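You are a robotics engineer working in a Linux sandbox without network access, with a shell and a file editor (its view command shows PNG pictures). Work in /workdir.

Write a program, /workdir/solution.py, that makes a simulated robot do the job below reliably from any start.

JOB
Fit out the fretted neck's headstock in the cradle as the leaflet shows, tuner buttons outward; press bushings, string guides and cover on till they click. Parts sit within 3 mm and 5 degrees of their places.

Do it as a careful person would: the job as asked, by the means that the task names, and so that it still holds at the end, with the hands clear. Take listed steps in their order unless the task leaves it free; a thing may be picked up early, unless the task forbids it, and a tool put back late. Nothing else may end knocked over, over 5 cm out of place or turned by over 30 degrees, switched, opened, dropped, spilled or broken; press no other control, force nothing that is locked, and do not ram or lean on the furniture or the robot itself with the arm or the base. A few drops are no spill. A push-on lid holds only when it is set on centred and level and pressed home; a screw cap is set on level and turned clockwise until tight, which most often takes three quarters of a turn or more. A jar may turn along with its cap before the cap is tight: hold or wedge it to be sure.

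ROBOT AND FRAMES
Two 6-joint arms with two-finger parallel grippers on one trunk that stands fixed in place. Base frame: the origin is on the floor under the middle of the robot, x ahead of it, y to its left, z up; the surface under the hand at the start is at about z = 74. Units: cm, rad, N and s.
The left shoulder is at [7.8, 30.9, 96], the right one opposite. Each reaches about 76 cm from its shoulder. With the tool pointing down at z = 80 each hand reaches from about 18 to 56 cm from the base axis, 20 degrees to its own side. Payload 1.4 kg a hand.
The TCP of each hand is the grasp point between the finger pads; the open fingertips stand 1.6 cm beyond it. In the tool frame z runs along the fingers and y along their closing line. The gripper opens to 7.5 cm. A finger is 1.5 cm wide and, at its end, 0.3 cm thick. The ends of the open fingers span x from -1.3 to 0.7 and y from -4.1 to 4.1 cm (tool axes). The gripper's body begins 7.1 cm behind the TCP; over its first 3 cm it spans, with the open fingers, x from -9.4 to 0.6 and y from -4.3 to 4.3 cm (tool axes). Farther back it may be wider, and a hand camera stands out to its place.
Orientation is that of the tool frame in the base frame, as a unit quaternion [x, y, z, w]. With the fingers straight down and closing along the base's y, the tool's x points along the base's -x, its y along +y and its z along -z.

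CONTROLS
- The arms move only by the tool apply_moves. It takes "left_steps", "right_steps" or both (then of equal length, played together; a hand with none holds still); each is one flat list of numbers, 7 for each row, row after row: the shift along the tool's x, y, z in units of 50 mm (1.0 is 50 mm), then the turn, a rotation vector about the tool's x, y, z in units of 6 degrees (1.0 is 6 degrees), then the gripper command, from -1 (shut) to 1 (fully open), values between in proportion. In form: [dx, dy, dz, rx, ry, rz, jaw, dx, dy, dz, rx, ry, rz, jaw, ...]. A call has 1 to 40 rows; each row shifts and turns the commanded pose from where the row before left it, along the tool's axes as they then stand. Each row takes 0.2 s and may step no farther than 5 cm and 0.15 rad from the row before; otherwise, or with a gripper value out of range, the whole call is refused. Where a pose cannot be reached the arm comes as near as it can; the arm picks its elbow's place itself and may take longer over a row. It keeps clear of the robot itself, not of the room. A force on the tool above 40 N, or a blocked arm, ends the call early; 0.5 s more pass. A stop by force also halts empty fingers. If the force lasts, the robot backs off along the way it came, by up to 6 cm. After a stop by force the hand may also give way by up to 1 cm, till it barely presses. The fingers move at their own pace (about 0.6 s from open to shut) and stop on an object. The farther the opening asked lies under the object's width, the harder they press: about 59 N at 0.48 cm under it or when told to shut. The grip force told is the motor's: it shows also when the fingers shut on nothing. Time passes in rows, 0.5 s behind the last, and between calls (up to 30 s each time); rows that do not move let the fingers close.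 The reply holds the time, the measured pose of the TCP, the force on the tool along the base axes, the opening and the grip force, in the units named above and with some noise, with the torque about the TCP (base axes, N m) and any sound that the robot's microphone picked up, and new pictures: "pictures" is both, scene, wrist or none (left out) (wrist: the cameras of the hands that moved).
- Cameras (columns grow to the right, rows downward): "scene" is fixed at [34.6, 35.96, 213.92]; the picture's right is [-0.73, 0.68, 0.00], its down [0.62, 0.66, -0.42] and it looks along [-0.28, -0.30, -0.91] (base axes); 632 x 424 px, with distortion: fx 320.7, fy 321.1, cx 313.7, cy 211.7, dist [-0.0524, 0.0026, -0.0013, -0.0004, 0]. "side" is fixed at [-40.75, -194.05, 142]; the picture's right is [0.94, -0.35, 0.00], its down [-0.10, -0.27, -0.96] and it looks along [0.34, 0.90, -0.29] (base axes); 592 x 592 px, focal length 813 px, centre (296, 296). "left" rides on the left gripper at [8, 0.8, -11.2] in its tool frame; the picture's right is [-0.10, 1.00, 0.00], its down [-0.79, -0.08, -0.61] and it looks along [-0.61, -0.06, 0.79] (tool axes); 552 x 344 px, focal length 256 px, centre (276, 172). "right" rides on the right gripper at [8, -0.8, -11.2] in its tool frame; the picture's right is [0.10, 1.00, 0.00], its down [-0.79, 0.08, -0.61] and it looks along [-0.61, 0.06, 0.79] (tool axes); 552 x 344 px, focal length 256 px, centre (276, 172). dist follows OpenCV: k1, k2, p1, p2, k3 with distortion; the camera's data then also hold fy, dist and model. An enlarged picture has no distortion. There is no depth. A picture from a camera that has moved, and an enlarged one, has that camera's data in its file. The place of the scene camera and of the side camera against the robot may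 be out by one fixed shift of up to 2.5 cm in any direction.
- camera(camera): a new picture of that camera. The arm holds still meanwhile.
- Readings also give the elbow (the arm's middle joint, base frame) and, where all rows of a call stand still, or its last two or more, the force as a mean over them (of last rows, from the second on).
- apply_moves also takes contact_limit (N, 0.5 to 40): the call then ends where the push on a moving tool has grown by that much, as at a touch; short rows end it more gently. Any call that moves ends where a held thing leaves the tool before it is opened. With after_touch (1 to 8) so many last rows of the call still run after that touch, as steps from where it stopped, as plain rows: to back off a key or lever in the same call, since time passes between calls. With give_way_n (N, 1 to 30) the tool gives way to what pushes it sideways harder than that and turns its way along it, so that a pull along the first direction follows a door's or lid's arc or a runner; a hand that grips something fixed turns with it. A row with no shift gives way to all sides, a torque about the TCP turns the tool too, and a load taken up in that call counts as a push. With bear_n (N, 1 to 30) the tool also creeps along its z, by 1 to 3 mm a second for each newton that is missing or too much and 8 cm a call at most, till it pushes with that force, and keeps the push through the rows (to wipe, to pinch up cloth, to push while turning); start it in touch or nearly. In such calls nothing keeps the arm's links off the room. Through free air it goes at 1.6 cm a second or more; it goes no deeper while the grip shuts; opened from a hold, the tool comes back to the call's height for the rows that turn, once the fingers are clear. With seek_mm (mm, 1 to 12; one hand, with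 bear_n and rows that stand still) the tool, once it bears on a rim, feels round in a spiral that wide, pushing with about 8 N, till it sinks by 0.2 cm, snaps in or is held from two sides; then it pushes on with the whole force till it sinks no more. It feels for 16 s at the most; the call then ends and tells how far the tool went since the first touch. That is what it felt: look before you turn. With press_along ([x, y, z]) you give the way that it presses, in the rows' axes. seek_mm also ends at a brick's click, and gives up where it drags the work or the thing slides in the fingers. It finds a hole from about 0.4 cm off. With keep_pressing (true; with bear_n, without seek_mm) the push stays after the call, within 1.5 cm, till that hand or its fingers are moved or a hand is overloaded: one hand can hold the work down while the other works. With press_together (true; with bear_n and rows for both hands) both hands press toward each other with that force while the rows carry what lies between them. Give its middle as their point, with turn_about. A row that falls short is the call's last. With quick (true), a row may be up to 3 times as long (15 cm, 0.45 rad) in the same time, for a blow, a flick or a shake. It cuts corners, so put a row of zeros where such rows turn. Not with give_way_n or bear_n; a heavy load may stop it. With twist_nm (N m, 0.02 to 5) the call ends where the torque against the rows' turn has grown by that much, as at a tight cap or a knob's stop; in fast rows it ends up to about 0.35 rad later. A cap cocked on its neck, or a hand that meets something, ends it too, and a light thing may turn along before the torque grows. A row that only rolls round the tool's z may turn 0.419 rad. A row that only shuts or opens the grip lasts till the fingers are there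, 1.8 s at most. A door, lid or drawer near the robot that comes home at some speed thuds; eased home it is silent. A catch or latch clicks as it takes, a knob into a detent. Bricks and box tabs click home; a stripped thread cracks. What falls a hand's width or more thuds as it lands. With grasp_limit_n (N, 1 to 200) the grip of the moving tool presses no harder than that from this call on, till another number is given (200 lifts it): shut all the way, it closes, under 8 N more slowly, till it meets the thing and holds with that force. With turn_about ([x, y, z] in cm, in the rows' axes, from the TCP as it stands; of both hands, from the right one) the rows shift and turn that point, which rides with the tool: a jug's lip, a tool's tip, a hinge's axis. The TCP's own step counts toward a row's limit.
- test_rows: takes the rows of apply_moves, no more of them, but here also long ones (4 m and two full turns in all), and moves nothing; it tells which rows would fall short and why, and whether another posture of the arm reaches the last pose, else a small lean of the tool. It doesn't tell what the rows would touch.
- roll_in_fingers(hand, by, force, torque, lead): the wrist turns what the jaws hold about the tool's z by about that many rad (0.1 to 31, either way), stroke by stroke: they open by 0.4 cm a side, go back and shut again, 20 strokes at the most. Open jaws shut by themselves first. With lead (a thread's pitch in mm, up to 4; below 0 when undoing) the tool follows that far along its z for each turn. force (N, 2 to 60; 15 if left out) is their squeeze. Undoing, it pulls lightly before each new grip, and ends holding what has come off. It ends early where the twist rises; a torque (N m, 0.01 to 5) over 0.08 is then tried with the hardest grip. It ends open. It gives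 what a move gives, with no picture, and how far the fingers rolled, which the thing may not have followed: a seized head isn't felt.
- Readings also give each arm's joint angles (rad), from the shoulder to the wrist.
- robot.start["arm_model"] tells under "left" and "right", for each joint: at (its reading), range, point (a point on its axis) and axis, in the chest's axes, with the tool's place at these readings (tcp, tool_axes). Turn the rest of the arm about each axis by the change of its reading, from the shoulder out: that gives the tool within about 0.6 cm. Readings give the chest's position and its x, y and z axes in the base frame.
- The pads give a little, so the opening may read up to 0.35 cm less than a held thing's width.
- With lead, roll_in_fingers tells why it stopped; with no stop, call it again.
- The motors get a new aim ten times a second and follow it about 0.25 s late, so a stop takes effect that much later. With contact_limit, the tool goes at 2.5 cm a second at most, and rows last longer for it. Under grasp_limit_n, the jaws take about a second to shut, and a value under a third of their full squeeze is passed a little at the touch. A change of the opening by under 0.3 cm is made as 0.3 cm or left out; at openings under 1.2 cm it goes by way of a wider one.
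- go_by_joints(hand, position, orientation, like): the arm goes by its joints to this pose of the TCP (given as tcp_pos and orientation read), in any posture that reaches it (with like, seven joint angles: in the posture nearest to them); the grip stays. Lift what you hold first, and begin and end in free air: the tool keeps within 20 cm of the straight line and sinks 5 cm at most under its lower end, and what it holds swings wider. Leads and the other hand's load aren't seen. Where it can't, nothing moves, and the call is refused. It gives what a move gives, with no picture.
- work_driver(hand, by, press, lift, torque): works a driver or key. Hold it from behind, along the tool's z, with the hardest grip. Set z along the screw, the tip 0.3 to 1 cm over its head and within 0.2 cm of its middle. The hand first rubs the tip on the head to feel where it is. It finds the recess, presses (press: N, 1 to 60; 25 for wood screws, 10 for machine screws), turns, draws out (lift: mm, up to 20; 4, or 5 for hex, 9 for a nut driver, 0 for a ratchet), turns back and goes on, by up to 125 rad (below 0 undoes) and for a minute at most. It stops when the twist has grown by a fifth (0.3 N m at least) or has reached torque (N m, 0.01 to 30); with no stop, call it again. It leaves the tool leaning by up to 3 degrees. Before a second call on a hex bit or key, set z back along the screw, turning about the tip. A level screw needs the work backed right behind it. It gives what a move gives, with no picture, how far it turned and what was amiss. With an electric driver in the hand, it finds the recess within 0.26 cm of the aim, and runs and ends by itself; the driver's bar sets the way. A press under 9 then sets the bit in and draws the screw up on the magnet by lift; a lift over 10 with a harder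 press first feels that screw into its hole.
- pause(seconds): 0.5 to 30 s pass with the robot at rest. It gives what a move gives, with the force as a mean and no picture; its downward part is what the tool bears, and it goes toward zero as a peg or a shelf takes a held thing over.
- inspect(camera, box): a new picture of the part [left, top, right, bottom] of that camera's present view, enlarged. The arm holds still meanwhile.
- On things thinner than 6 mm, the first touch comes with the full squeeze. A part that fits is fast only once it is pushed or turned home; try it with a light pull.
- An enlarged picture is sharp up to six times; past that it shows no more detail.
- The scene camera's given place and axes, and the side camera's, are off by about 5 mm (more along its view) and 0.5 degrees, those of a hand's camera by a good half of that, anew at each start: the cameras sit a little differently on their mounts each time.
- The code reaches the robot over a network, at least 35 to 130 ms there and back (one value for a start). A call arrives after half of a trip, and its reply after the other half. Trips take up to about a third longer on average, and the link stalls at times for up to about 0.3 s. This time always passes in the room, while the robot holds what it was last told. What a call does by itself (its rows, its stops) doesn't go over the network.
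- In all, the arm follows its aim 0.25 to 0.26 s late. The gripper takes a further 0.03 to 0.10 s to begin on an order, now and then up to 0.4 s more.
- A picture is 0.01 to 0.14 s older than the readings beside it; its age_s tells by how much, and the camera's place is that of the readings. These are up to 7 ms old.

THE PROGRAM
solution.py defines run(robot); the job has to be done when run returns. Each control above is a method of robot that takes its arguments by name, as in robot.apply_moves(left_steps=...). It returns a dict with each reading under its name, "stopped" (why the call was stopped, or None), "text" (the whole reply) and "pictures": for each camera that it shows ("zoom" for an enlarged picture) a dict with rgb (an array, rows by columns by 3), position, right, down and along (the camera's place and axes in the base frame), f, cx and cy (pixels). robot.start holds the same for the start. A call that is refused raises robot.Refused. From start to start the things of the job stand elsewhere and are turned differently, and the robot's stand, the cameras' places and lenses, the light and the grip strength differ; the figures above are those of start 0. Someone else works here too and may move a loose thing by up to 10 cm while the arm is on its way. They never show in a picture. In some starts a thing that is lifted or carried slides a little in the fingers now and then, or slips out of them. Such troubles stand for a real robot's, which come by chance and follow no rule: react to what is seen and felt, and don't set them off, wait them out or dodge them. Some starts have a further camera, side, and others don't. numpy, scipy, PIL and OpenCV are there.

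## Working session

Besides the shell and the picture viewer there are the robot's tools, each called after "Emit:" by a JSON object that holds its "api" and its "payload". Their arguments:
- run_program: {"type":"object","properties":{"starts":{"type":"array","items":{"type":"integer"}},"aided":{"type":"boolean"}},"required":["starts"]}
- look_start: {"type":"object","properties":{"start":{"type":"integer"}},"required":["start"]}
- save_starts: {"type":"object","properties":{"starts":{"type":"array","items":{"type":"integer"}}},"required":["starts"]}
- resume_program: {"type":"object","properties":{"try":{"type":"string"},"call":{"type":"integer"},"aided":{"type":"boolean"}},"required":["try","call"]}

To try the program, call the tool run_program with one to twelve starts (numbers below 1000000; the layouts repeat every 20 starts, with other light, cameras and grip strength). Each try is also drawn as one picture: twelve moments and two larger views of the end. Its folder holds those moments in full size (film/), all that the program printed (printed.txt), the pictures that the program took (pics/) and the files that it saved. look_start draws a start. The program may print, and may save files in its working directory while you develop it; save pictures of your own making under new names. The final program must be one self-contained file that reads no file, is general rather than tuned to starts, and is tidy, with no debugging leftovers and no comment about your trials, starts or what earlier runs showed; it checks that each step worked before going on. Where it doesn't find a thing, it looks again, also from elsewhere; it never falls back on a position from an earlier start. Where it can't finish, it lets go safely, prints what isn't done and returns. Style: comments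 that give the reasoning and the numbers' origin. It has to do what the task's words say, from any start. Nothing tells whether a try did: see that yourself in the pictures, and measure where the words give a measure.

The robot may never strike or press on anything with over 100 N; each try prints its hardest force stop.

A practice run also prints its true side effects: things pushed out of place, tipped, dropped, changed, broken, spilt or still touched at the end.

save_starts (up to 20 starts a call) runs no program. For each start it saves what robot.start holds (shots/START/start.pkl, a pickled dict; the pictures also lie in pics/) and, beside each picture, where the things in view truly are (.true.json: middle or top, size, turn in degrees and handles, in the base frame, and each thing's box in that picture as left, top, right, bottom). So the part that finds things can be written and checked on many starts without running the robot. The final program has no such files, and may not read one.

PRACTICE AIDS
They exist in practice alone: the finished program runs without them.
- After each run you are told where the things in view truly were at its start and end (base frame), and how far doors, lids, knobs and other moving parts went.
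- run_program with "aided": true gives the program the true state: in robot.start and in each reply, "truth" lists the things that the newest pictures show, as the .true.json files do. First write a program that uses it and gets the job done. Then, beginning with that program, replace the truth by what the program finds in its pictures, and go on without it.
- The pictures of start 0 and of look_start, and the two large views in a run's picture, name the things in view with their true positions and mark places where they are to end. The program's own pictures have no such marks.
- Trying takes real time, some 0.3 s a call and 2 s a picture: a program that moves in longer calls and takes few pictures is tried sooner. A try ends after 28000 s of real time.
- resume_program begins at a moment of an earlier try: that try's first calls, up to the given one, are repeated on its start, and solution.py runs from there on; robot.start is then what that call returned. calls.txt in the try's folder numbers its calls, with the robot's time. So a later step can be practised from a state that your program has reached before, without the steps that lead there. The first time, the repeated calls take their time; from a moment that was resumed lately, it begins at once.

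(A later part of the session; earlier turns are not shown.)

Emit:
{"api": "run_program", "payload": {"starts": [108,109,110,111,112,114,116,119,100,106,107,104], "aided": true}}

```text
start 108: the program ran to its end; ended at 1972 s after 1620 calls; force stops 0; side effects: none; picture: runs/024_start108/film.png
truly, at the start (base frame, cm): fretted neck middle [33.6, -29.9, 75.3], turned -88.0 degrees; machine head middle [27.1, 20.7, 75.9], turned 49.0 degrees; machine head middle [24.3, -2.6, 75.9], turned -34.0 degrees; machine head middle [33.6, 14.9, 75.9], turned 95.0 degrees; machine head middle [38.3, 22.8, 75.9], turned -176.0 degrees; machine head middle [26.2, 11.5, 75.9], turned -70.0 degrees; machine head middle [23.5, 27.5, 75.9], turned 167.0 degrees; slotted bone nut middle [46.1, 30.5, 74.6], turned -63.0 degrees; tuner bushing middle [37.8, 8.4, 74.6], turned 16.0 degrees; tuner bushing middle [43.7, 20.9, 76.0], turned 146.0 degrees; tuner bushing middle [41.5, 30.5, 74.6], turned -3.0 degrees; tuner bushing middle [38.7, 14.7, 74.6], turned -117.0 degrees; tuner bushing middle [51.1, 30.5, 74.6], turned -22.0 degrees; tuner bushing middle [29.5, 30.5, 74.6], turned 133.0 degrees; string guide middle [33.5, 7.3, 74.6], turned 140.0 degrees; string guide middle [32.1, 23.2, 74.6], turned 16.0 degrees
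truly, at the end (base frame, cm): fretted neck middle [47.8, -22.5, 78.4], turned -90.0 degrees; machine head middle [44.3, 1.8, 77.9], turned 90.0 degrees; machine head middle [44.2, -2.0, 77.9], turned 90.0 degrees; machine head middle [44.3, 5.6, 77.9], turned 89.0 degrees; machine head middle [51.5, 1.8, 77.9], turned -89.0 degrees; machine head middle [51.5, -2.0, 77.9], turned -91.0 degrees; machine head middle [51.5, 5.6, 77.9], turned -90.0 degrees; slotted bone nut middle [47.7, -7.5, 79.6], turned -91.0 degrees; tuner bushing middle [45.5, 5.6, 78.3], turned 0.0 degrees; tuner bushing middle [45.4, 1.8, 78.3], turned 131.0 degrees; tuner bushing middle [45.4, -2.0, 78.3], turned -47.0 degrees; tuner bushing middle [50.2, 1.8, 78.3], turned -133.0 degrees; tuner bushing middle [50.3, 5.6, 78.3], turned -52.0 degrees; tuner bushing middle [50.2, -2.0, 78.3], turned 154.0 degrees; string guide middle [49.0, -0.1, 78.6], turned 128.0 degrees; string guide middle [46.6, -0.1, 78.6], turned -105.0 degrees
Setback: the machine head is not where it was
All parts are fitted.
1620 517

start 109: the program ran to its end; ended at 1991 s after 1494 calls; force stops 0; side effects: none; picture: runs/024_start109/film.png
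truly, at the start (base frame, cm): fretted neck middle [34.2, -29.5, 75.3], turned -88.0 degrees; machine head middle [30.0, 23.7, 75.9], turned -106.0 degrees; machine head middle [27.4, 14.0, 75.9], turned 97.0 degrees; machine head middle [39.9, 35.2, 75.9], turned -170.0 degrees; machine head middle [31.4, 35.9, 75.9], turned -117.0 degrees; machine head middle [35.2, 11.0, 75.9], turned -141.0 degrees; machine head middle [53.6, 36.2, 75.9], turned 176.0 degrees; slotted bone nut middle [24.4, 23.0, 74.6], turned -29.0 degrees; tuner bushing middle [25.4, -2.7, 74.6], turned 57.0 degrees; tuner bushing middle [48.9, 22.8, 76.0], turned 124.0 degrees; tuner bushing middle [38.5, 6.0, 74.6], turned 140.0 degrees; tuner bushing middle [30.8, 28.5, 74.6], turned -94.0 degrees; tuner bushing middle [38.4, 29.0, 74.6], turned 2.0 degrees; tuner bushing middle [55.0, 24.4, 76.0], turned -117.0 degrees; string guide middle [45.2, 34.2, 74.6], turned 86.0 degrees; string guide middle [32.7, 18.1, 74.6], turned -83.0 degrees
truly, at the end (base frame, cm): fretted neck middle [47.8, -17.4, 78.4], turned -90.0 degrees; machine head middle [51.5, 10.6, 77.9], turned -90.0 degrees; machine head middle [44.3, 10.6, 77.9], turned 90.0 degrees; machine head middle [44.3, 6.9, 77.9], turned 90.0 degrees; machine head middle [51.5, 3.0, 77.9], turned -91.0 degrees; machine head middle [51.5, 6.8, 77.9], turned -91.0 degrees; machine head middle [44.3, 3.1, 77.9], turned 90.0 degrees; slotted bone nut middle [47.8, -2.5, 79.6], turned 91.0 degrees; tuner bushing middle [45.5, 10.6, 78.3], turned 41.0 degrees; tuner bushing middle [50.2, 3.0, 78.3], turned 37.0 degrees; tuner bushing middle [45.4, 3.0, 78.3], turned 111.0 degrees; tuner bushing middle [45.5, 6.8, 78.3], turned -112.0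 degrees; tuner bushing middle [50.3, 10.6, 78.3], turned -34.0 degrees; tuner bushing middle [50.3, 6.8, 78.3], turned 55.0 degrees; string guide middle [49.0, 4.9, 78.6], turned 170.0 degrees; string guide middle [46.6, 4.9, 78.6], turned 179.0 degrees
Setback: the bushing is not where it was
All parts are fitted.
1494 492

start 110: the program ran to its end; ended at 1526 s after 1255 calls; force stops 0; side effects: none; picture: runs/024_start110/film.png
truly, at the start (base frame, cm): fretted neck middle [36.1, -29.5, 75.2], turned -90.0 degrees; machine head middle [40.7, 10.9, 75.9], turned -50.0 degrees; machine head middle [32.1, 22.0, 75.9], turned -77.0 degrees; machine head middle [33.7, 14.0, 75.9], turned 27.0 degrees; machine head middle [41.8, 22.5, 75.9], turned 5.0 degrees; machine head middle [30.9, 31.3, 75.9], turned 0.0 degrees; machine head middle [46.5, 31.3, 75.9], turned 31.0 degrees; slotted bone nut middle [42.4, 3.2, 74.6], turned -174.0 degrees; tuner bushing middle [37.3, 21.0, 74.6], turned 174.0 degrees; tuner bushing middle [55.0, 29.6, 74.6], turned 162.0 degrees; tuner bushing middle [35.4, 28.3, 74.6], turned -24.0 degrees; tuner bushing middle [51.4, 31.2, 74.6], turned -33.0 degrees; tuner bushing middle [57.9, 33.9, 74.6], turned 33.0 degrees; tuner bushing middle [32.4, 7.1, 74.6], turned 55.0 degrees; string guide middle [34.2, 33.9, 74.6], turned -113.0 degrees; string guide middle [28.7, 2.1, 74.6], turned -57.0 degrees
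truly, at the end (base frame, cm): fretted neck middle [52.9, -22.5, 78.4], turned -90.0 degrees; machine head middle [56.5, 5.6, 77.9], turned -90.0 degrees; slotted bone nut middle [42.4, 3.2, 74.6], turned -174.0 degrees; tuner bushing middle [50.5, -2.1, 78.3], turned 23.0 degrees; string guide middle [28.7, 2.1, 74.6], turned -57.0 degrees; truss rod cover middle [56.6, 24.3, 76.0], turned 151.0 degrees; leaflet middle [70.9, 9.5, 88.3], turned -90.0 degrees; bushing block middle [53.7, 20.6, 75.1], turned -88.0 degrees; neck cradle middle [52.8, -23.0, 76.2], turned -90.0 degrees
Setback: the cradle is not where it seemed
Setback: the string guide is not where it was
Setback: the right arm fell short
Setback: the right arm fell short
Setback: the right arm fell short
Setback: the right arm fell short
Setback: the right arm fell short
Setback: the right arm fell short
Setback: the right arm fell short
Setback: the right arm fell short
Setback: the right arm fell short
Setback: the right arm fell short
Setback: the right arm fell short
Setback: the right arm fell short
Setback: the right arm fell short
stopped by limit Counter({'string guide': 1, 'cover': 1, 'nut': 1})
1255 397

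start 111: the program ran to its end; ended at 2055 s after 1633 calls; force stops 0; side effects: none; picture: runs/024_start111/film.png
truly, at the start (base frame, cm): fretted neck middle [25.1, -30.9, 75.3], turned -87.0 degrees; machine head middle [23.9, 23.2, 75.9], turned 11.0 degrees; machine head middle [21.8, 5.1, 75.9], turned -112.0 degrees; machine head middle [29.9, 18.3, 75.9], turned -103.0 degrees; machine head middle [28.8, 30.2, 75.9], turned 167.0 degrees; machine head middle [30.6, 24.7, 75.9], turned -73.0 degrees; machine head middle [30.3, 13.3, 75.9], turned -93.0 degrees; slotted bone nut middle [40.6, 30.7, 74.6], turned -108.0 degrees; tuner bushing middle [37.5, 20.6, 76.0], turned -45.0 degrees; tuner bushing middle [45.6, 14.3, 74.6], turned -153.0 degrees; tuner bushing middle [50.4, 29.6, 74.6], turned 175.0 degrees; tuner bushing middle [36.0, 30.8, 74.6], turned 30.0 degrees; tuner bushing middle [29.2, 3.8, 74.6], turned -12.0 degrees; tuner bushing middle [45.9, 28.2, 74.6], turned 102.0 degrees; string guide middle [22.7, 29.1, 74.6], turned 38.0 degrees; truss rod cover middle [20.2, 13.2, 74.6], turned 95.0 degrees
truly, at the end (base frame, cm): fretted neck middle [42.8, -22.5, 78.4], turned -90.0 degrees; machine head middle [39.2, 1.9, 77.9], turned 89.0 degrees; machine head middle [39.2, -2.0, 77.9], turned 90.0 degrees; machine head middle [46.5, -2.0, 77.9], turned -90.0 degrees; machine head middle [39.2, 5.6, 77.9], turned 91.0 degrees; machine head middle [46.5, 5.6, 77.9], turned -90.0 degrees; machine head middle [46.5, 1.8, 77.9], turned -91.0 degrees; slotted bone nut middle [42.7, -7.5, 79.6], turned -90.0 degrees; tuner bushing middle [45.2, 5.6, 78.3], turned -75.0 degrees; tuner bushing middle [45.2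, 1.8, 78.3], turned -95.0 degrees; tuner bushing middle [40.4, -2.0, 78.3], turned -79.0 degrees; tuner bushing middle [40.4, 1.8, 78.3], turned -51.0 degrees; tuner bushing middle [40.4, 5.6, 78.3], turned -9.0 degrees; tuner bushing middle [45.2, -2.0, 78.3], turned 22.0 degrees; string guide middle [44.0, -0.1, 78.6], turned 179.0 degrees; string guide middle [41.6, -0.1, 78.6], turned 114.0 degrees
Setback: the machine head is not where it was
All parts are fitted.
1633 539

start 112: the program ran to its end; ended at 2466 s after 2058 calls; force stops 0; side effects: none; picture: runs/024_start112/film.png
truly, at the start (base frame, cm): fretted neck middle [35.8, -41.0, 75.3], turned -91.0 degrees; machine head middle [40.9, 0.9, 75.9], turned 55.0 degrees; machine head middle [34.2, -2.8, 75.9], turned 97.0 degrees; machine head middle [36.3, 13.7, 75.9], turned 177.0 degrees; machine head middle [32.4, 21.5, 75.9], turned -97.0 degrees; machine head middle [41.4, 17.3, 75.9], turned -119.0 degrees; machine head middle [36.5, 7.9, 75.9], turned -100.0 degrees; slotted bone nut middle [36.9, 28.2, 74.6], turned 139.0 degrees; tuner bushing middle [42.1, 27.5, 74.6], turned -139.0 degrees; tuner bushing middle [49.2, 25.3, 74.6], turned -69.0 degrees; tuner bushing middle [54.4, 25.1, 74.6], turned 164.0 degrees; tuner bushing middle [52.3, 9.1, 74.6], turned 64.0 degrees; tuner bushing middle [58.1, 26.0, 74.6], turned 6.0 degrees; tuner bushing middle [41.4, 12.4, 74.6], turned 37.0 degrees; string guide middle [40.0, -4.6, 74.6], turned 43.0 degrees; string guide middle [39.6, 24.0, 74.6], turned -166.0 degrees
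truly, at the end (base frame, cm): fretted neck middle [52.9, -27.5, 78.4], turned -90.0 degrees; machine head middle [49.3, -3.2, 77.9], turned 90.0 degrees; machine head middle [49.3, -7.0, 77.9], turned 90.0 degrees; machine head middle [49.3, 0.6, 77.9], turned 90.0 degrees; machine head middle [56.5, 0.6, 77.9], turned -90.0 degrees; machine head middle [56.5, -3.2, 77.9], turned -90.0 degrees; machine head middle [56.5, -7.0, 77.9], turned -90.0 degrees; slotted bone nut middle [52.8, -12.5, 79.6], turned -89.0 degrees; tuner bushing middle [55.3, -3.2, 78.3], turned -168.0 degrees; tuner bushing middle [50.5, 0.6, 78.3], turned -99.0 degrees; tuner bushing middle [50.5, -3.2, 78.3], turned 150.0 degrees; tuner bushing middle [55.3, -7.0, 78.3], turned 109.0 degrees; tuner bushing middle [55.3, 0.6, 78.3], turned -23.0 degrees; tuner bushing middle [50.5, -7.0, 78.3], turned 25.0 degrees; string guide middle [51.7, -5.1, 78.6], turned 98.0 degrees; string guide middle [54.1, -5.1, 78.6], turned -131.0 degrees
Setback: the neck is not in its seat
Setback: the fingers did not get round the bushing
Setback: the cover is not where it was
Setback: the cover is not where it was
Setback: the fingers missed the cover
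Setback: the cover is not where it was
Setback: the cover is not where it was
Setback: the cover is not where it was
Setback: the cover is not where it was
Setback: no clear way for the left arm
All parts are fitted.
2058 648

start 114: the program ran to its end; ended at 2437 s after 2032 calls; force stops 0; side effects: none; picture: runs/024_start114/film.png
truly, at the start (base frame, cm): fretted neck middle [38.7, -21.7, 75.3], turned -89.0 degrees; machine head middle [30.7, 38.0, 75.9], turned 118.0 degrees; machine head middle [37.4, 40.7, 75.9], turned -17.0 degrees; machine head middle [38.8, 16.8, 75.9], turned 11.0 degrees; machine head middle [37.5, 33.9, 75.9], turned -63.0 degrees; machine head middle [42.4, 26.6, 75.9], turned 89.0 degrees; machine head middle [34.2, 26.7, 75.9], turned 4.0 degrees; slotted bone nut middle [40.8, 21.8, 74.6], turned 114.0 degrees; tuner bushing middle [33.6, 16.5, 74.6], turned -152.0 degrees; tuner bushing middle [58.6, 42.0, 74.6], turned -95.0 degrees; tuner bushing middle [42.5, 33.6, 74.6], turned 128.0 degrees; tuner bushing middle [42.0, 41.1, 74.6], turned 28.0 degrees; tuner bushing middle [47.8, 24.6, 74.6], turned -40.0 degrees; tuner bushing middle [33.1, 42.4, 74.6], turned 27.0 degrees; string guide middle [46.5, 40.0, 74.6], turned 96.0 degrees; string guide middle [30.2, 31.0, 74.6], turned -64.0 degrees
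truly, at the end (base frame, cm): fretted neck middle [52.8, -12.6, 78.4], turned -90.0 degrees; machine head middle [49.3, 15.6, 77.9], turned 90.0 degrees; machine head middle [56.5, 11.7, 77.9], turned -90.0 degrees; machine head middle [49.3, 7.9, 77.9], turned 90.0 degrees; machine head middle [56.5, 15.5, 77.9], turned -90.0 degrees; machine head middle [49.3, 11.7, 77.9], turned 90.0 degrees; machine head middle [56.5, 8.0, 77.9], turned -89.0 degrees; slotted bone nut middle [40.8, 21.8, 74.6], turned 114.0 degrees; tuner bushing middle [55.3, 11.7, 78.3], turned -151.0 degrees; tuner bushing middle [55.3, 7.9, 78.3], turned -142.0 degrees; tuner bushing middle [50.5, 15.5, 78.3], turned 99.0 degrees; tuner bushing middle [50.5, 11.7, 78.3], turned -10.0 degrees; tuner bushing middle [55.3, 15.5, 78.3], turned 36.0 degrees; tuner bushing middle [50.5, 7.9, 78.3], turned -32.0 degrees; string guide middle [54.1, 9.8, 78.6], turned 143.0 degrees; string guide middle [51.7, 9.8, 78.6], turned 105.0 degrees
Setback: the machine head is not where it was
Setback: no cover is to be seen
Setback: no cover is to be seen
Setback: no cover is to be seen
Setback: no cover is to be seen
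Setback: no cover is to be seen
Setback: no cover is to be seen
Setback: no cover is to be seen
Setback: no cover is to be seen
Setback: no cover is to be seen
Setback: no cover is to be seen
Setback: no cover is to be seen
Setback: no cover is to be seen
Setback: no cover is to be seen
Setback: no cover is to be seen
stopped by limit Counter({'cover': 1, 'nut': 1})
2032 710

start 116: the program ran to its end; ended at 1736 s after 1409 calls; force stops 0; side effects: none; picture: runs/024_start116/film.png
truly, at the start (base frame, cm): fretted neck middle [43.3, -26.2, 75.3], turned -94.0 degrees; machine head middle [47.6, 29.1, 75.9], turned -45.0 degrees; machine head middle [50.4, 38.5, 75.9], turned -95.0 degrees; machine head middle [41.3, 16.1, 75.9], turned -73.0 degrees; machine head middle [61.6, 37.5, 75.9], turned -44.0 degrees; machine head middle [41.1, 29.9, 75.9], turned -7.0 degrees; machine head middle [46.6, 22.1, 75.9], turned 121.0 degrees; slotted bone nut middle [38.0, 10.4, 74.6], turned -145.0 degrees; tuner bushing middle [51.9, 22.8, 76.0], turned 145.0 degrees; tuner bushing middle [33.8, 35.6, 74.6], turned 148.0 degrees; tuner bushing middle [36.7, 20.5, 74.6], turned -66.0 degrees; tuner bushing middle [41.7, 24.0, 74.6], turned -73.0 degrees; tuner bushing middle [40.8, 36.4, 74.6], turned 73.0 degrees; string guide middle [48.8, 34.8, 74.6], turned -153.0 degrees; truss rod cover middle [56.7, 21.9, 76.0], turned 14.0 degrees; neck cradle middle [57.8, -18.0, 76.2], turned -90.0 degrees
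truly, at the end (base frame, cm): fretted neck middle [57.9, -17.5, 78.4], turned -90.0 degrees; machine head middle [61.5, 3.0, 77.9], turned -90.0 degrees; machine head middle [54.3, 3.0, 77.9], turned 90.0 degrees; machine head middle [61.5, 6.8, 77.9], turned -90.0 degrees; machine head middle [61.5, 10.6, 77.9], turned -90.0 degrees; machine head middle [54.3, 6.8, 77.9], turned 90.0 degrees; machine head middle [54.3, 10.6, 77.9], turned 90.0 degrees; slotted bone nut middle [58.0, -2.5, 79.6], turned 90.0 degrees; tuner bushing middle [55.5, 3.0, 78.3], turned 129.0 degrees; tuner bushing middle [55.5, 6.8, 78.3], turned 105.0 degrees; tuner bushing middle [55.5, 10.6, 78.3], turned 116.0 degrees; tuner bushing middle [60.3, 6.8, 78.3], turned -69.0 degrees; tuner bushing middle [60.3, 3.0, 78.3], turned -97.0 degrees; tuner bushing middle [60.3, 10.6, 78.3], turned 47.0 degrees; string guide middle [59.1, 4.9, 78.6], turned 99.0 degrees; string guide middle [56.7, 4.9, 78.6], turned 139.0 degrees
All parts are fitted.
1409 473

start 119: the program ran to its end; ended at 2046 s after 1636 calls; force stops 0; side effects: none; picture: runs/024_start119/film.png
truly, at the start (base frame, cm): fretted neck middle [43.6, -36.4, 75.3], turned -91.0 degrees; machine head middle [38.2, 17.5, 75.9], turned -157.0 degrees; machine head middle [64.5, 33.2, 75.9], turned -113.0 degrees; machine head middle [41.3, 28.6, 75.9], turned 111.0 degrees; machine head middle [50.9, 31.3, 75.9], turned 94.0 degrees; machine head middle [35.3, 2.1, 75.9], turned 49.0 degrees; machine head middle [57.5, 29.9, 75.9], turned -9.0 degrees; slotted bone nut middle [64.7, 22.8, 76.0], turned 0.0 degrees; tuner bushing middle [46.5, 9.8, 74.6], turned 47.0 degrees; tuner bushing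 middle [35.7, 29.5, 74.6], turned 156.0 degrees; tuner bushing middle [47.0, 20.6, 74.6], turned 132.0 degrees; tuner bushing middle [39.6, 23.3, 74.6], turned -37.0 degrees; string guide middle [34.0, -3.4, 74.6], turned -100.0 degrees; string guide middle [41.0, 8.2, 74.6], turned -174.0 degrees; truss rod cover middle [63.7, 28.5, 74.6], turned -31.0 degrees; neck cradle middle [57.8, -23.0, 76.2], turned -90.0 degrees
truly, at the end (base frame, cm): fretted neck middle [57.9, -22.6, 78.4], turned -90.0 degrees; machine head middle [61.5, 1.8, 77.9], turned -90.0 degrees; machine head middle [61.5, -2.0, 77.9], turned -90.0 degrees; machine head middle [54.3, 5.6, 77.9], turned 90.0 degrees; machine head middle [54.3, 1.8, 77.9], turned 90.0 degrees; machine head middle [54.3, -2.0, 77.9], turned 90.0 degrees; machine head middle [61.5, 5.6, 77.9], turned -90.0 degrees; slotted bone nut middle [58.0, -7.6, 79.6], turned -90.0 degrees; tuner bushing middle [60.3, -2.1, 78.3], turned 83.0 degrees; tuner bushing middle [55.5, 1.7, 78.3], turned 47.0 degrees; tuner bushing middle [55.5, -2.1, 78.3], turned 126.0 degrees; tuner bushing middle [55.5, 5.5, 78.3], turned 133.0 degrees; tuner bushing middle [60.3, 1.7, 78.3], turned -51.0 degrees; tuner bushing middle [60.3, 5.5, 78.3], turned 123.0 degrees; string guide middle [59.1, -0.2, 78.6], turned -112.0 degrees; string guide middle [56.7, -0.2, 78.6], turned 106.0 degrees
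Setback: the fingers did not get round the bushing
Setback: the string guide is not where it was
Setback: the string guide is not where it was
All parts are fitted.
1636 535

start 100: the program ran to its end; ended at 1976 s after 1508 calls; force stops 0; side effects: none; picture: runs/024_start100/film.png
truly, at the start (base frame, cm): fretted neck middle [33.9, -36.1, 75.3], turned -88.0 degrees; machine head middle [33.2, 12.6, 75.9], turned 84.0 degrees; machine head middle [23.9, -0.7, 75.9], turned -11.0 degrees; machine head middle [28.1, 2.1, 75.9], turned 6.0 degrees; machine head middle [28.9, 7.5, 75.9], turned 118.0 degrees; machine head middle [38.9, 12.7, 75.9], turned 175.0 degrees; machine head middle [37.0, 7.5, 75.9], turned -92.0 degrees; slotted bone nut middle [27.6, 16.6, 74.6], turned -170.0 degrees; tuner bushing middle [53.2, 13.9, 76.0], turned 82.0 degrees; tuner bushing middle [33.0, 18.6, 74.6], turned -13.0 degrees; tuner bushing middle [30.5, 26.6, 74.6], turned 153.0 degrees; tuner bushing middle [47.9, 18.3, 76.0], turned -47.0 degrees; tuner bushing middle [35.8, -0.4, 74.6], turned -67.0 degrees; tuner bushing middle [38.4, 23.0, 74.6], turned 98.0 degrees; string guide middle [24.0, -15.7, 74.6], turned 45.0 degrees; string guide middle [50.2, 10.1, 74.5], turned -145.0 degrees
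truly, at the end (base frame, cm): fretted neck middle [47.9, -27.6, 78.4], turned -90.0 degrees; machine head middle [44.3, 0.5, 77.9], turned 90.0 degrees; machine head middle [51.5, -3.3, 77.9], turned -90.0 degrees; machine head middle [44.3, -3.3, 77.9], turned 90.0 degrees; machine head middle [44.3, -7.1, 77.9], turned 89.0 degrees; machine head middle [51.5, 0.5, 77.9], turned -90.0 degrees; machine head middle [51.5, -7.1, 77.9], turned -90.0 degrees; slotted bone nut middle [47.8, -12.6, 79.6], turned 91.0 degrees; tuner bushing middle [45.5, -3.3, 78.3], turned 54.0 degrees; tuner bushing middle [50.3, -7.1, 78.3], turned -40.0 degrees; tuner bushing middle [50.3, -3.3, 78.3], turned 175.0 degrees; tuner bushing middle [45.5, 0.5, 78.3], turned -73.0 degrees; tuner bushing middle [45.5, -7.1, 78.3], turned -81.0 degrees; tuner bushing middle [50.3, 0.5, 78.3], turned 70.0 degrees; string guide middle [46.7, -5.2, 78.6], turned 120.0 degrees; string guide middle [49.1, -5.2, 78.6], turned -101.0 degrees
Setback: the right arm fell short
Setback: the string guide is not where it was
All parts are fitted.
1508 497

start 106: the program ran to its end; ended at 1845 s after 1512 calls; force stops 0; side effects: none; picture: runs/024_start106/film.png
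truly, at the start (base frame, cm): fretted neck middle [31.9, -40.8, 75.3], turned -85.0 degrees; machine head middle [33.1, 18.3, 75.9], turned -153.0 degrees; machine head middle [26.6, 12.2, 75.9], turned 179.0 degrees; machine head middle [27.1, 6.4, 75.9], turned -69.0 degrees; machine head middle [32.8, -0.2, 75.9], turned 69.0 degrees; machine head middle [43.7, 24.8, 75.9], turned -84.0 degrees; machine head middle [34.5, 6.8, 75.9], turned -87.0 degrees; slotted bone nut middle [40.1, 15.3, 76.0], turned -136.0 degrees; tuner bushing middle [51.8, 27.9, 74.6], turned 131.0 degrees; tuner bushing middle [43.3, 28.6, 74.6], turned -76.0 degrees; tuner bushing middle [46.1, 10.4, 76.0], turned 46.0 degrees; tuner bushing middle [26.5, 21.1, 74.6], turned 33.0 degrees; tuner bushing middle [55.6, 23.4, 74.6], turned 35.0 degrees; string guide middle [50.2, 22.8, 74.6], turned -167.0 degrees; string guide middle [38.7, 22.9, 74.6], turned -172.0 degrees; truss rod cover middle [47.4, 16.0, 76.1], turned 106.0 degrees
truly, at the end (base frame, cm): fretted neck middle [47.8, -27.6, 78.4], turned -90.0 degrees; machine head middle [51.4, 0.5, 77.9], turned -89.0 degrees; machine head middle [44.2, -3.3, 77.9], turned 90.0 degrees; machine head middle [51.4, -7.1, 77.9], turned -91.0 degrees; machine head middle [44.2, -7.1, 77.9], turned 90.0 degrees; machine head middle [44.2, 0.6, 77.9], turned 89.0 degrees; machine head middle [51.4, -3.3, 77.9], turned -89.0 degrees; slotted bone nut middle [47.8, -12.6, 79.6], turned -89.0 degrees; tuner bushing middle [45.4, -3.3, 78.3], turned 83.0 degrees; tuner bushing middle [50.2, -7.1, 78.3], turned 56.0 degrees; tuner bushing middle [45.4, -7.1, 78.3], turned -115.0 degrees; tuner bushing middle [45.4, 0.5, 78.3],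 turned 20.0 degrees; tuner bushing middle [50.2, 0.5, 78.3], turned 85.0 degrees; tuner bushing middle [50.2, -3.3, 78.3], turned 1.0 degrees; string guide middle [46.6, -5.2, 78.6], turned 112.0 degrees; string guide middle [49.0, -5.2, 78.6], turned 74.0 degrees
Setback: the machine head is not where it was
Setback: the cover cannot be set down as it is held
All parts are fitted.
1512 486

start 107: the program ran to its end; ended at 1920 s after 1506 calls; force stops 0; side effects: none; picture: runs/024_start107/film.png
truly, at the start (base frame, cm): fretted neck middle [27.8, -42.4, 75.3], turned -94.0 degrees; machine head middle [26.7, 11.5, 75.9], turned 160.0 degrees; machine head middle [29.7, 4.4, 75.9], turned 80.0 degrees; machine head middle [25.9, 18.3, 75.9], turned -86.0 degrees; machine head middle [21.7, 3.6, 75.9], turned 89.0 degrees; machine head middle [46.3, 21.2, 75.9], turned -85.0 degrees; machine head middle [32.5, 9.4, 75.9], turned 87.0 degrees; slotted bone nut middle [49.4, 7.2, 76.0], turned -124.0 degrees; tuner bushing middle [25.1, -5.1, 74.6], turned -4.0 degrees; tuner bushing middle [33.3, 14.0, 74.6], turned -77.0 degrees; tuner bushing middle [30.7, -6.8, 74.6], turned -177.0 degrees; tuner bushing middle [35.2, 23.7, 74.6], turned 71.0 degrees; tuner bushing middle [20.2, 19.4, 74.6], turned -166.0 degrees; tuner bushing middle [29.8, -2.5, 74.6], turned 172.0 degrees; string guide middle [40.5, 21.9, 74.6], turned 17.0 degrees; string guide middle [45.6, 3.8, 74.6], turned 162.0 degrees
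truly, at the end (base frame, cm): fretted neck middle [42.8, -32.5, 78.4], turned -90.0 degrees; machine head middle [46.4, -8.2, 77.9], turned -89.0 degrees; machine head middle [39.2, -4.5, 77.9], turned 90.0 degrees; machine head middle [46.4, -12.0, 77.9], turned -90.0 degrees; machine head middle [39.2, -8.2, 77.9], turned 90.0 degrees; machine head middle [46.4, -4.4, 77.9], turned -90.0 degrees; machine head middle [39.2, -12.1, 77.9], turned 90.0 degrees; slotted bone nut middle [42.9, -17.6, 79.6], turned -89.0 degrees; tuner bushing middle [45.2, -12.1, 78.3], turned -52.0 degrees; tuner bushing middle [40.4, -8.3, 78.3], turned -91.0 degrees; tuner bushing middle [40.4, -12.1, 78.3], turned 169.0 degrees; tuner bushing middle [45.2, -4.5, 78.3], turned 24.0 degrees; tuner bushing middle [45.2, -8.3, 78.3], turned -15.0 degrees; tuner bushing middle [40.4, -4.5, 78.3], turned 172.0 degrees; string guide middle [44.0, -10.2, 78.6], turned -135.0 degrees; string guide middle [41.6, -10.2, 78.6], turned 138.0 degrees
Setback: the fingers did not get round the neck
Setback: the bushing is not where it was
All parts are fitted.
1506 497

start 104: the program ran to its end; ended at 1932 s after 1604 calls; force stops 0; side effects: none; picture: runs/024_start104/film.png
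truly, at the start (base frame, cm): fretted neck middle [43.0, -30.9, 75.3], turned -89.0 degrees; machine head middle [41.3, 23.2, 75.9], turned -118.0 degrees; machine head middle [41.9, 17.1, 75.9], turned 80.0 degrees; machine head middle [46.9, 24.6, 75.9], turned -15.0 degrees; machine head middle [45.4, 32.0, 75.9], turned 156.0 degrees; machine head middle [43.5, 10.3, 75.9], turned -119.0 degrees; machine head middle [36.6, 12.3, 75.9], turned 98.0 degrees; slotted bone nut middle [37.9, 29.9, 74.6], turned -116.0 degrees; tuner bushing middle [49.8, 29.6, 74.6], turned -167.0 degrees; tuner bushing middle [43.1, 5.6, 74.6], turned 91.0 degrees; tuner bushing middle [66.3, 17.2, 76.0], turned -115.0 degrees; tuner bushing middle [50.7, 16.3, 74.6], turned 51.0 degrees; string guide middle [54.5, 30.2, 74.6], turned -10.0 degrees; string guide middle [62.1, 14.0, 74.6], turned -19.0 degrees; truss rod cover middle [34.5, -2.9, 74.6], turned -145.0 degrees; bushing block middle [59.2, 21.0, 75.1], turned -90.0 degrees
truly, at the end (base frame, cm): fretted neck middle [57.8, -22.6, 78.4], turned -90.0 degrees; machine head middle [61.5, -2.1, 77.9], turned -90.0 degrees; machine head middle [54.3, -2.0, 77.9], turned 90.0 degrees; machine head middle [61.5, 1.7, 77.9], turned -90.0 degrees; machine head middle [54.3, 1.8, 77.9], turned 90.0 degrees; machine head middle [61.5, 5.5, 77.9], turned -90.0 degrees; machine head middle [54.3, 5.6, 77.9], turned 90.0 degrees; slotted bone nut middle [57.9, -7.6, 79.6], turned -89.0 degrees; tuner bushing middle [55.5, 1.7, 78.3], turned 162.0 degrees; tuner bushing middle [60.3, 5.5, 78.3], turned -100.0 degrees; tuner bushing middle [55.5, -2.1, 78.3], turned 76.0 degrees; tuner bushing middle [55.5, 5.5, 78.3], turned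 -95.0 degrees; tuner bushing middle [60.3, 1.7, 78.3], turned -130.0 degrees; tuner bushing middle [60.3, -2.1, 78.3], turned -130.0 degrees; string guide middle [56.7, -0.2, 78.6], turned -165.0 degrees; string guide middle [59.1, -0.2, 78.6], turned -108.0 degrees
Setback: the fingers did not get round the string guide
All parts are fitted.
1604 531
```

```bash
cd /workdir && cp -r src bak/src_run024 && ls && wc -l src/*.py && grep -c "NO WAY" /tmp/reg.txt; tail -5 /tmp/reg.txt
```

```text
an.py
an2.py
ba0.py
ba1.pkl
ba1.py
bak
body.py
build.sh
cams0.pkl
dev
em.py
lay.py
meas.py
mk.sh
mont.py
pics
rect.py
runs
shots
solution.py
src
start0
tri.py
v
   115 src/1_maths.py
   286 src/2_shapes.py
   251 src/3_vision.py
   393 src/4_arm.py
   444 src/5_scene.py
   157 src/6_evidence.py
   219 src/7_survey.py
   244 src/8_plan.py
   265 src/9a_hands.py
   191 src/9b_job.py
  2565 total
0
022_start118/ck/1337.pkl [c0 p0 cpu128] PLAN string guide [33.3 14.9 74.6] left cost 2.6 hold 0 yaw -80 pitch -35 open 2.2 seat [-1.9  1.2  0.6]
022_start118/ck/1440.pkl [c0 p0 cpu129] PLAN cover [54.6 22.6 76.2] left cost 6.9 hold 0 yaw 33 pitch 40 open 2.9 seat [-5.3  0.   0.7]
022_start118/ck/1591.pkl [c0 p0 cpu129] PLAN nut [39.2 26.3 74.6] left cost 5.1 hold 0 yaw -91 pitch 35 open 1.6 seat [-9.3  0.   1.9]
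022_start118/ck/1633.pkl [c0 p0 cpu129] PLAN nut [33.7 14.6 74.6] right cost 3.0 hold 1 yaw 60 pitch 20 open 5.3 seat [-9.3  0.   1.9]
022_start118/ck/1687.pkl [c0 p0 cpu129] PLAN nut [33.3 -7.6 74.6] right cost 2.6 hold 0 yaw -50 pitch 20 open 1.6 seat [-9.3  0.   1.9]
```

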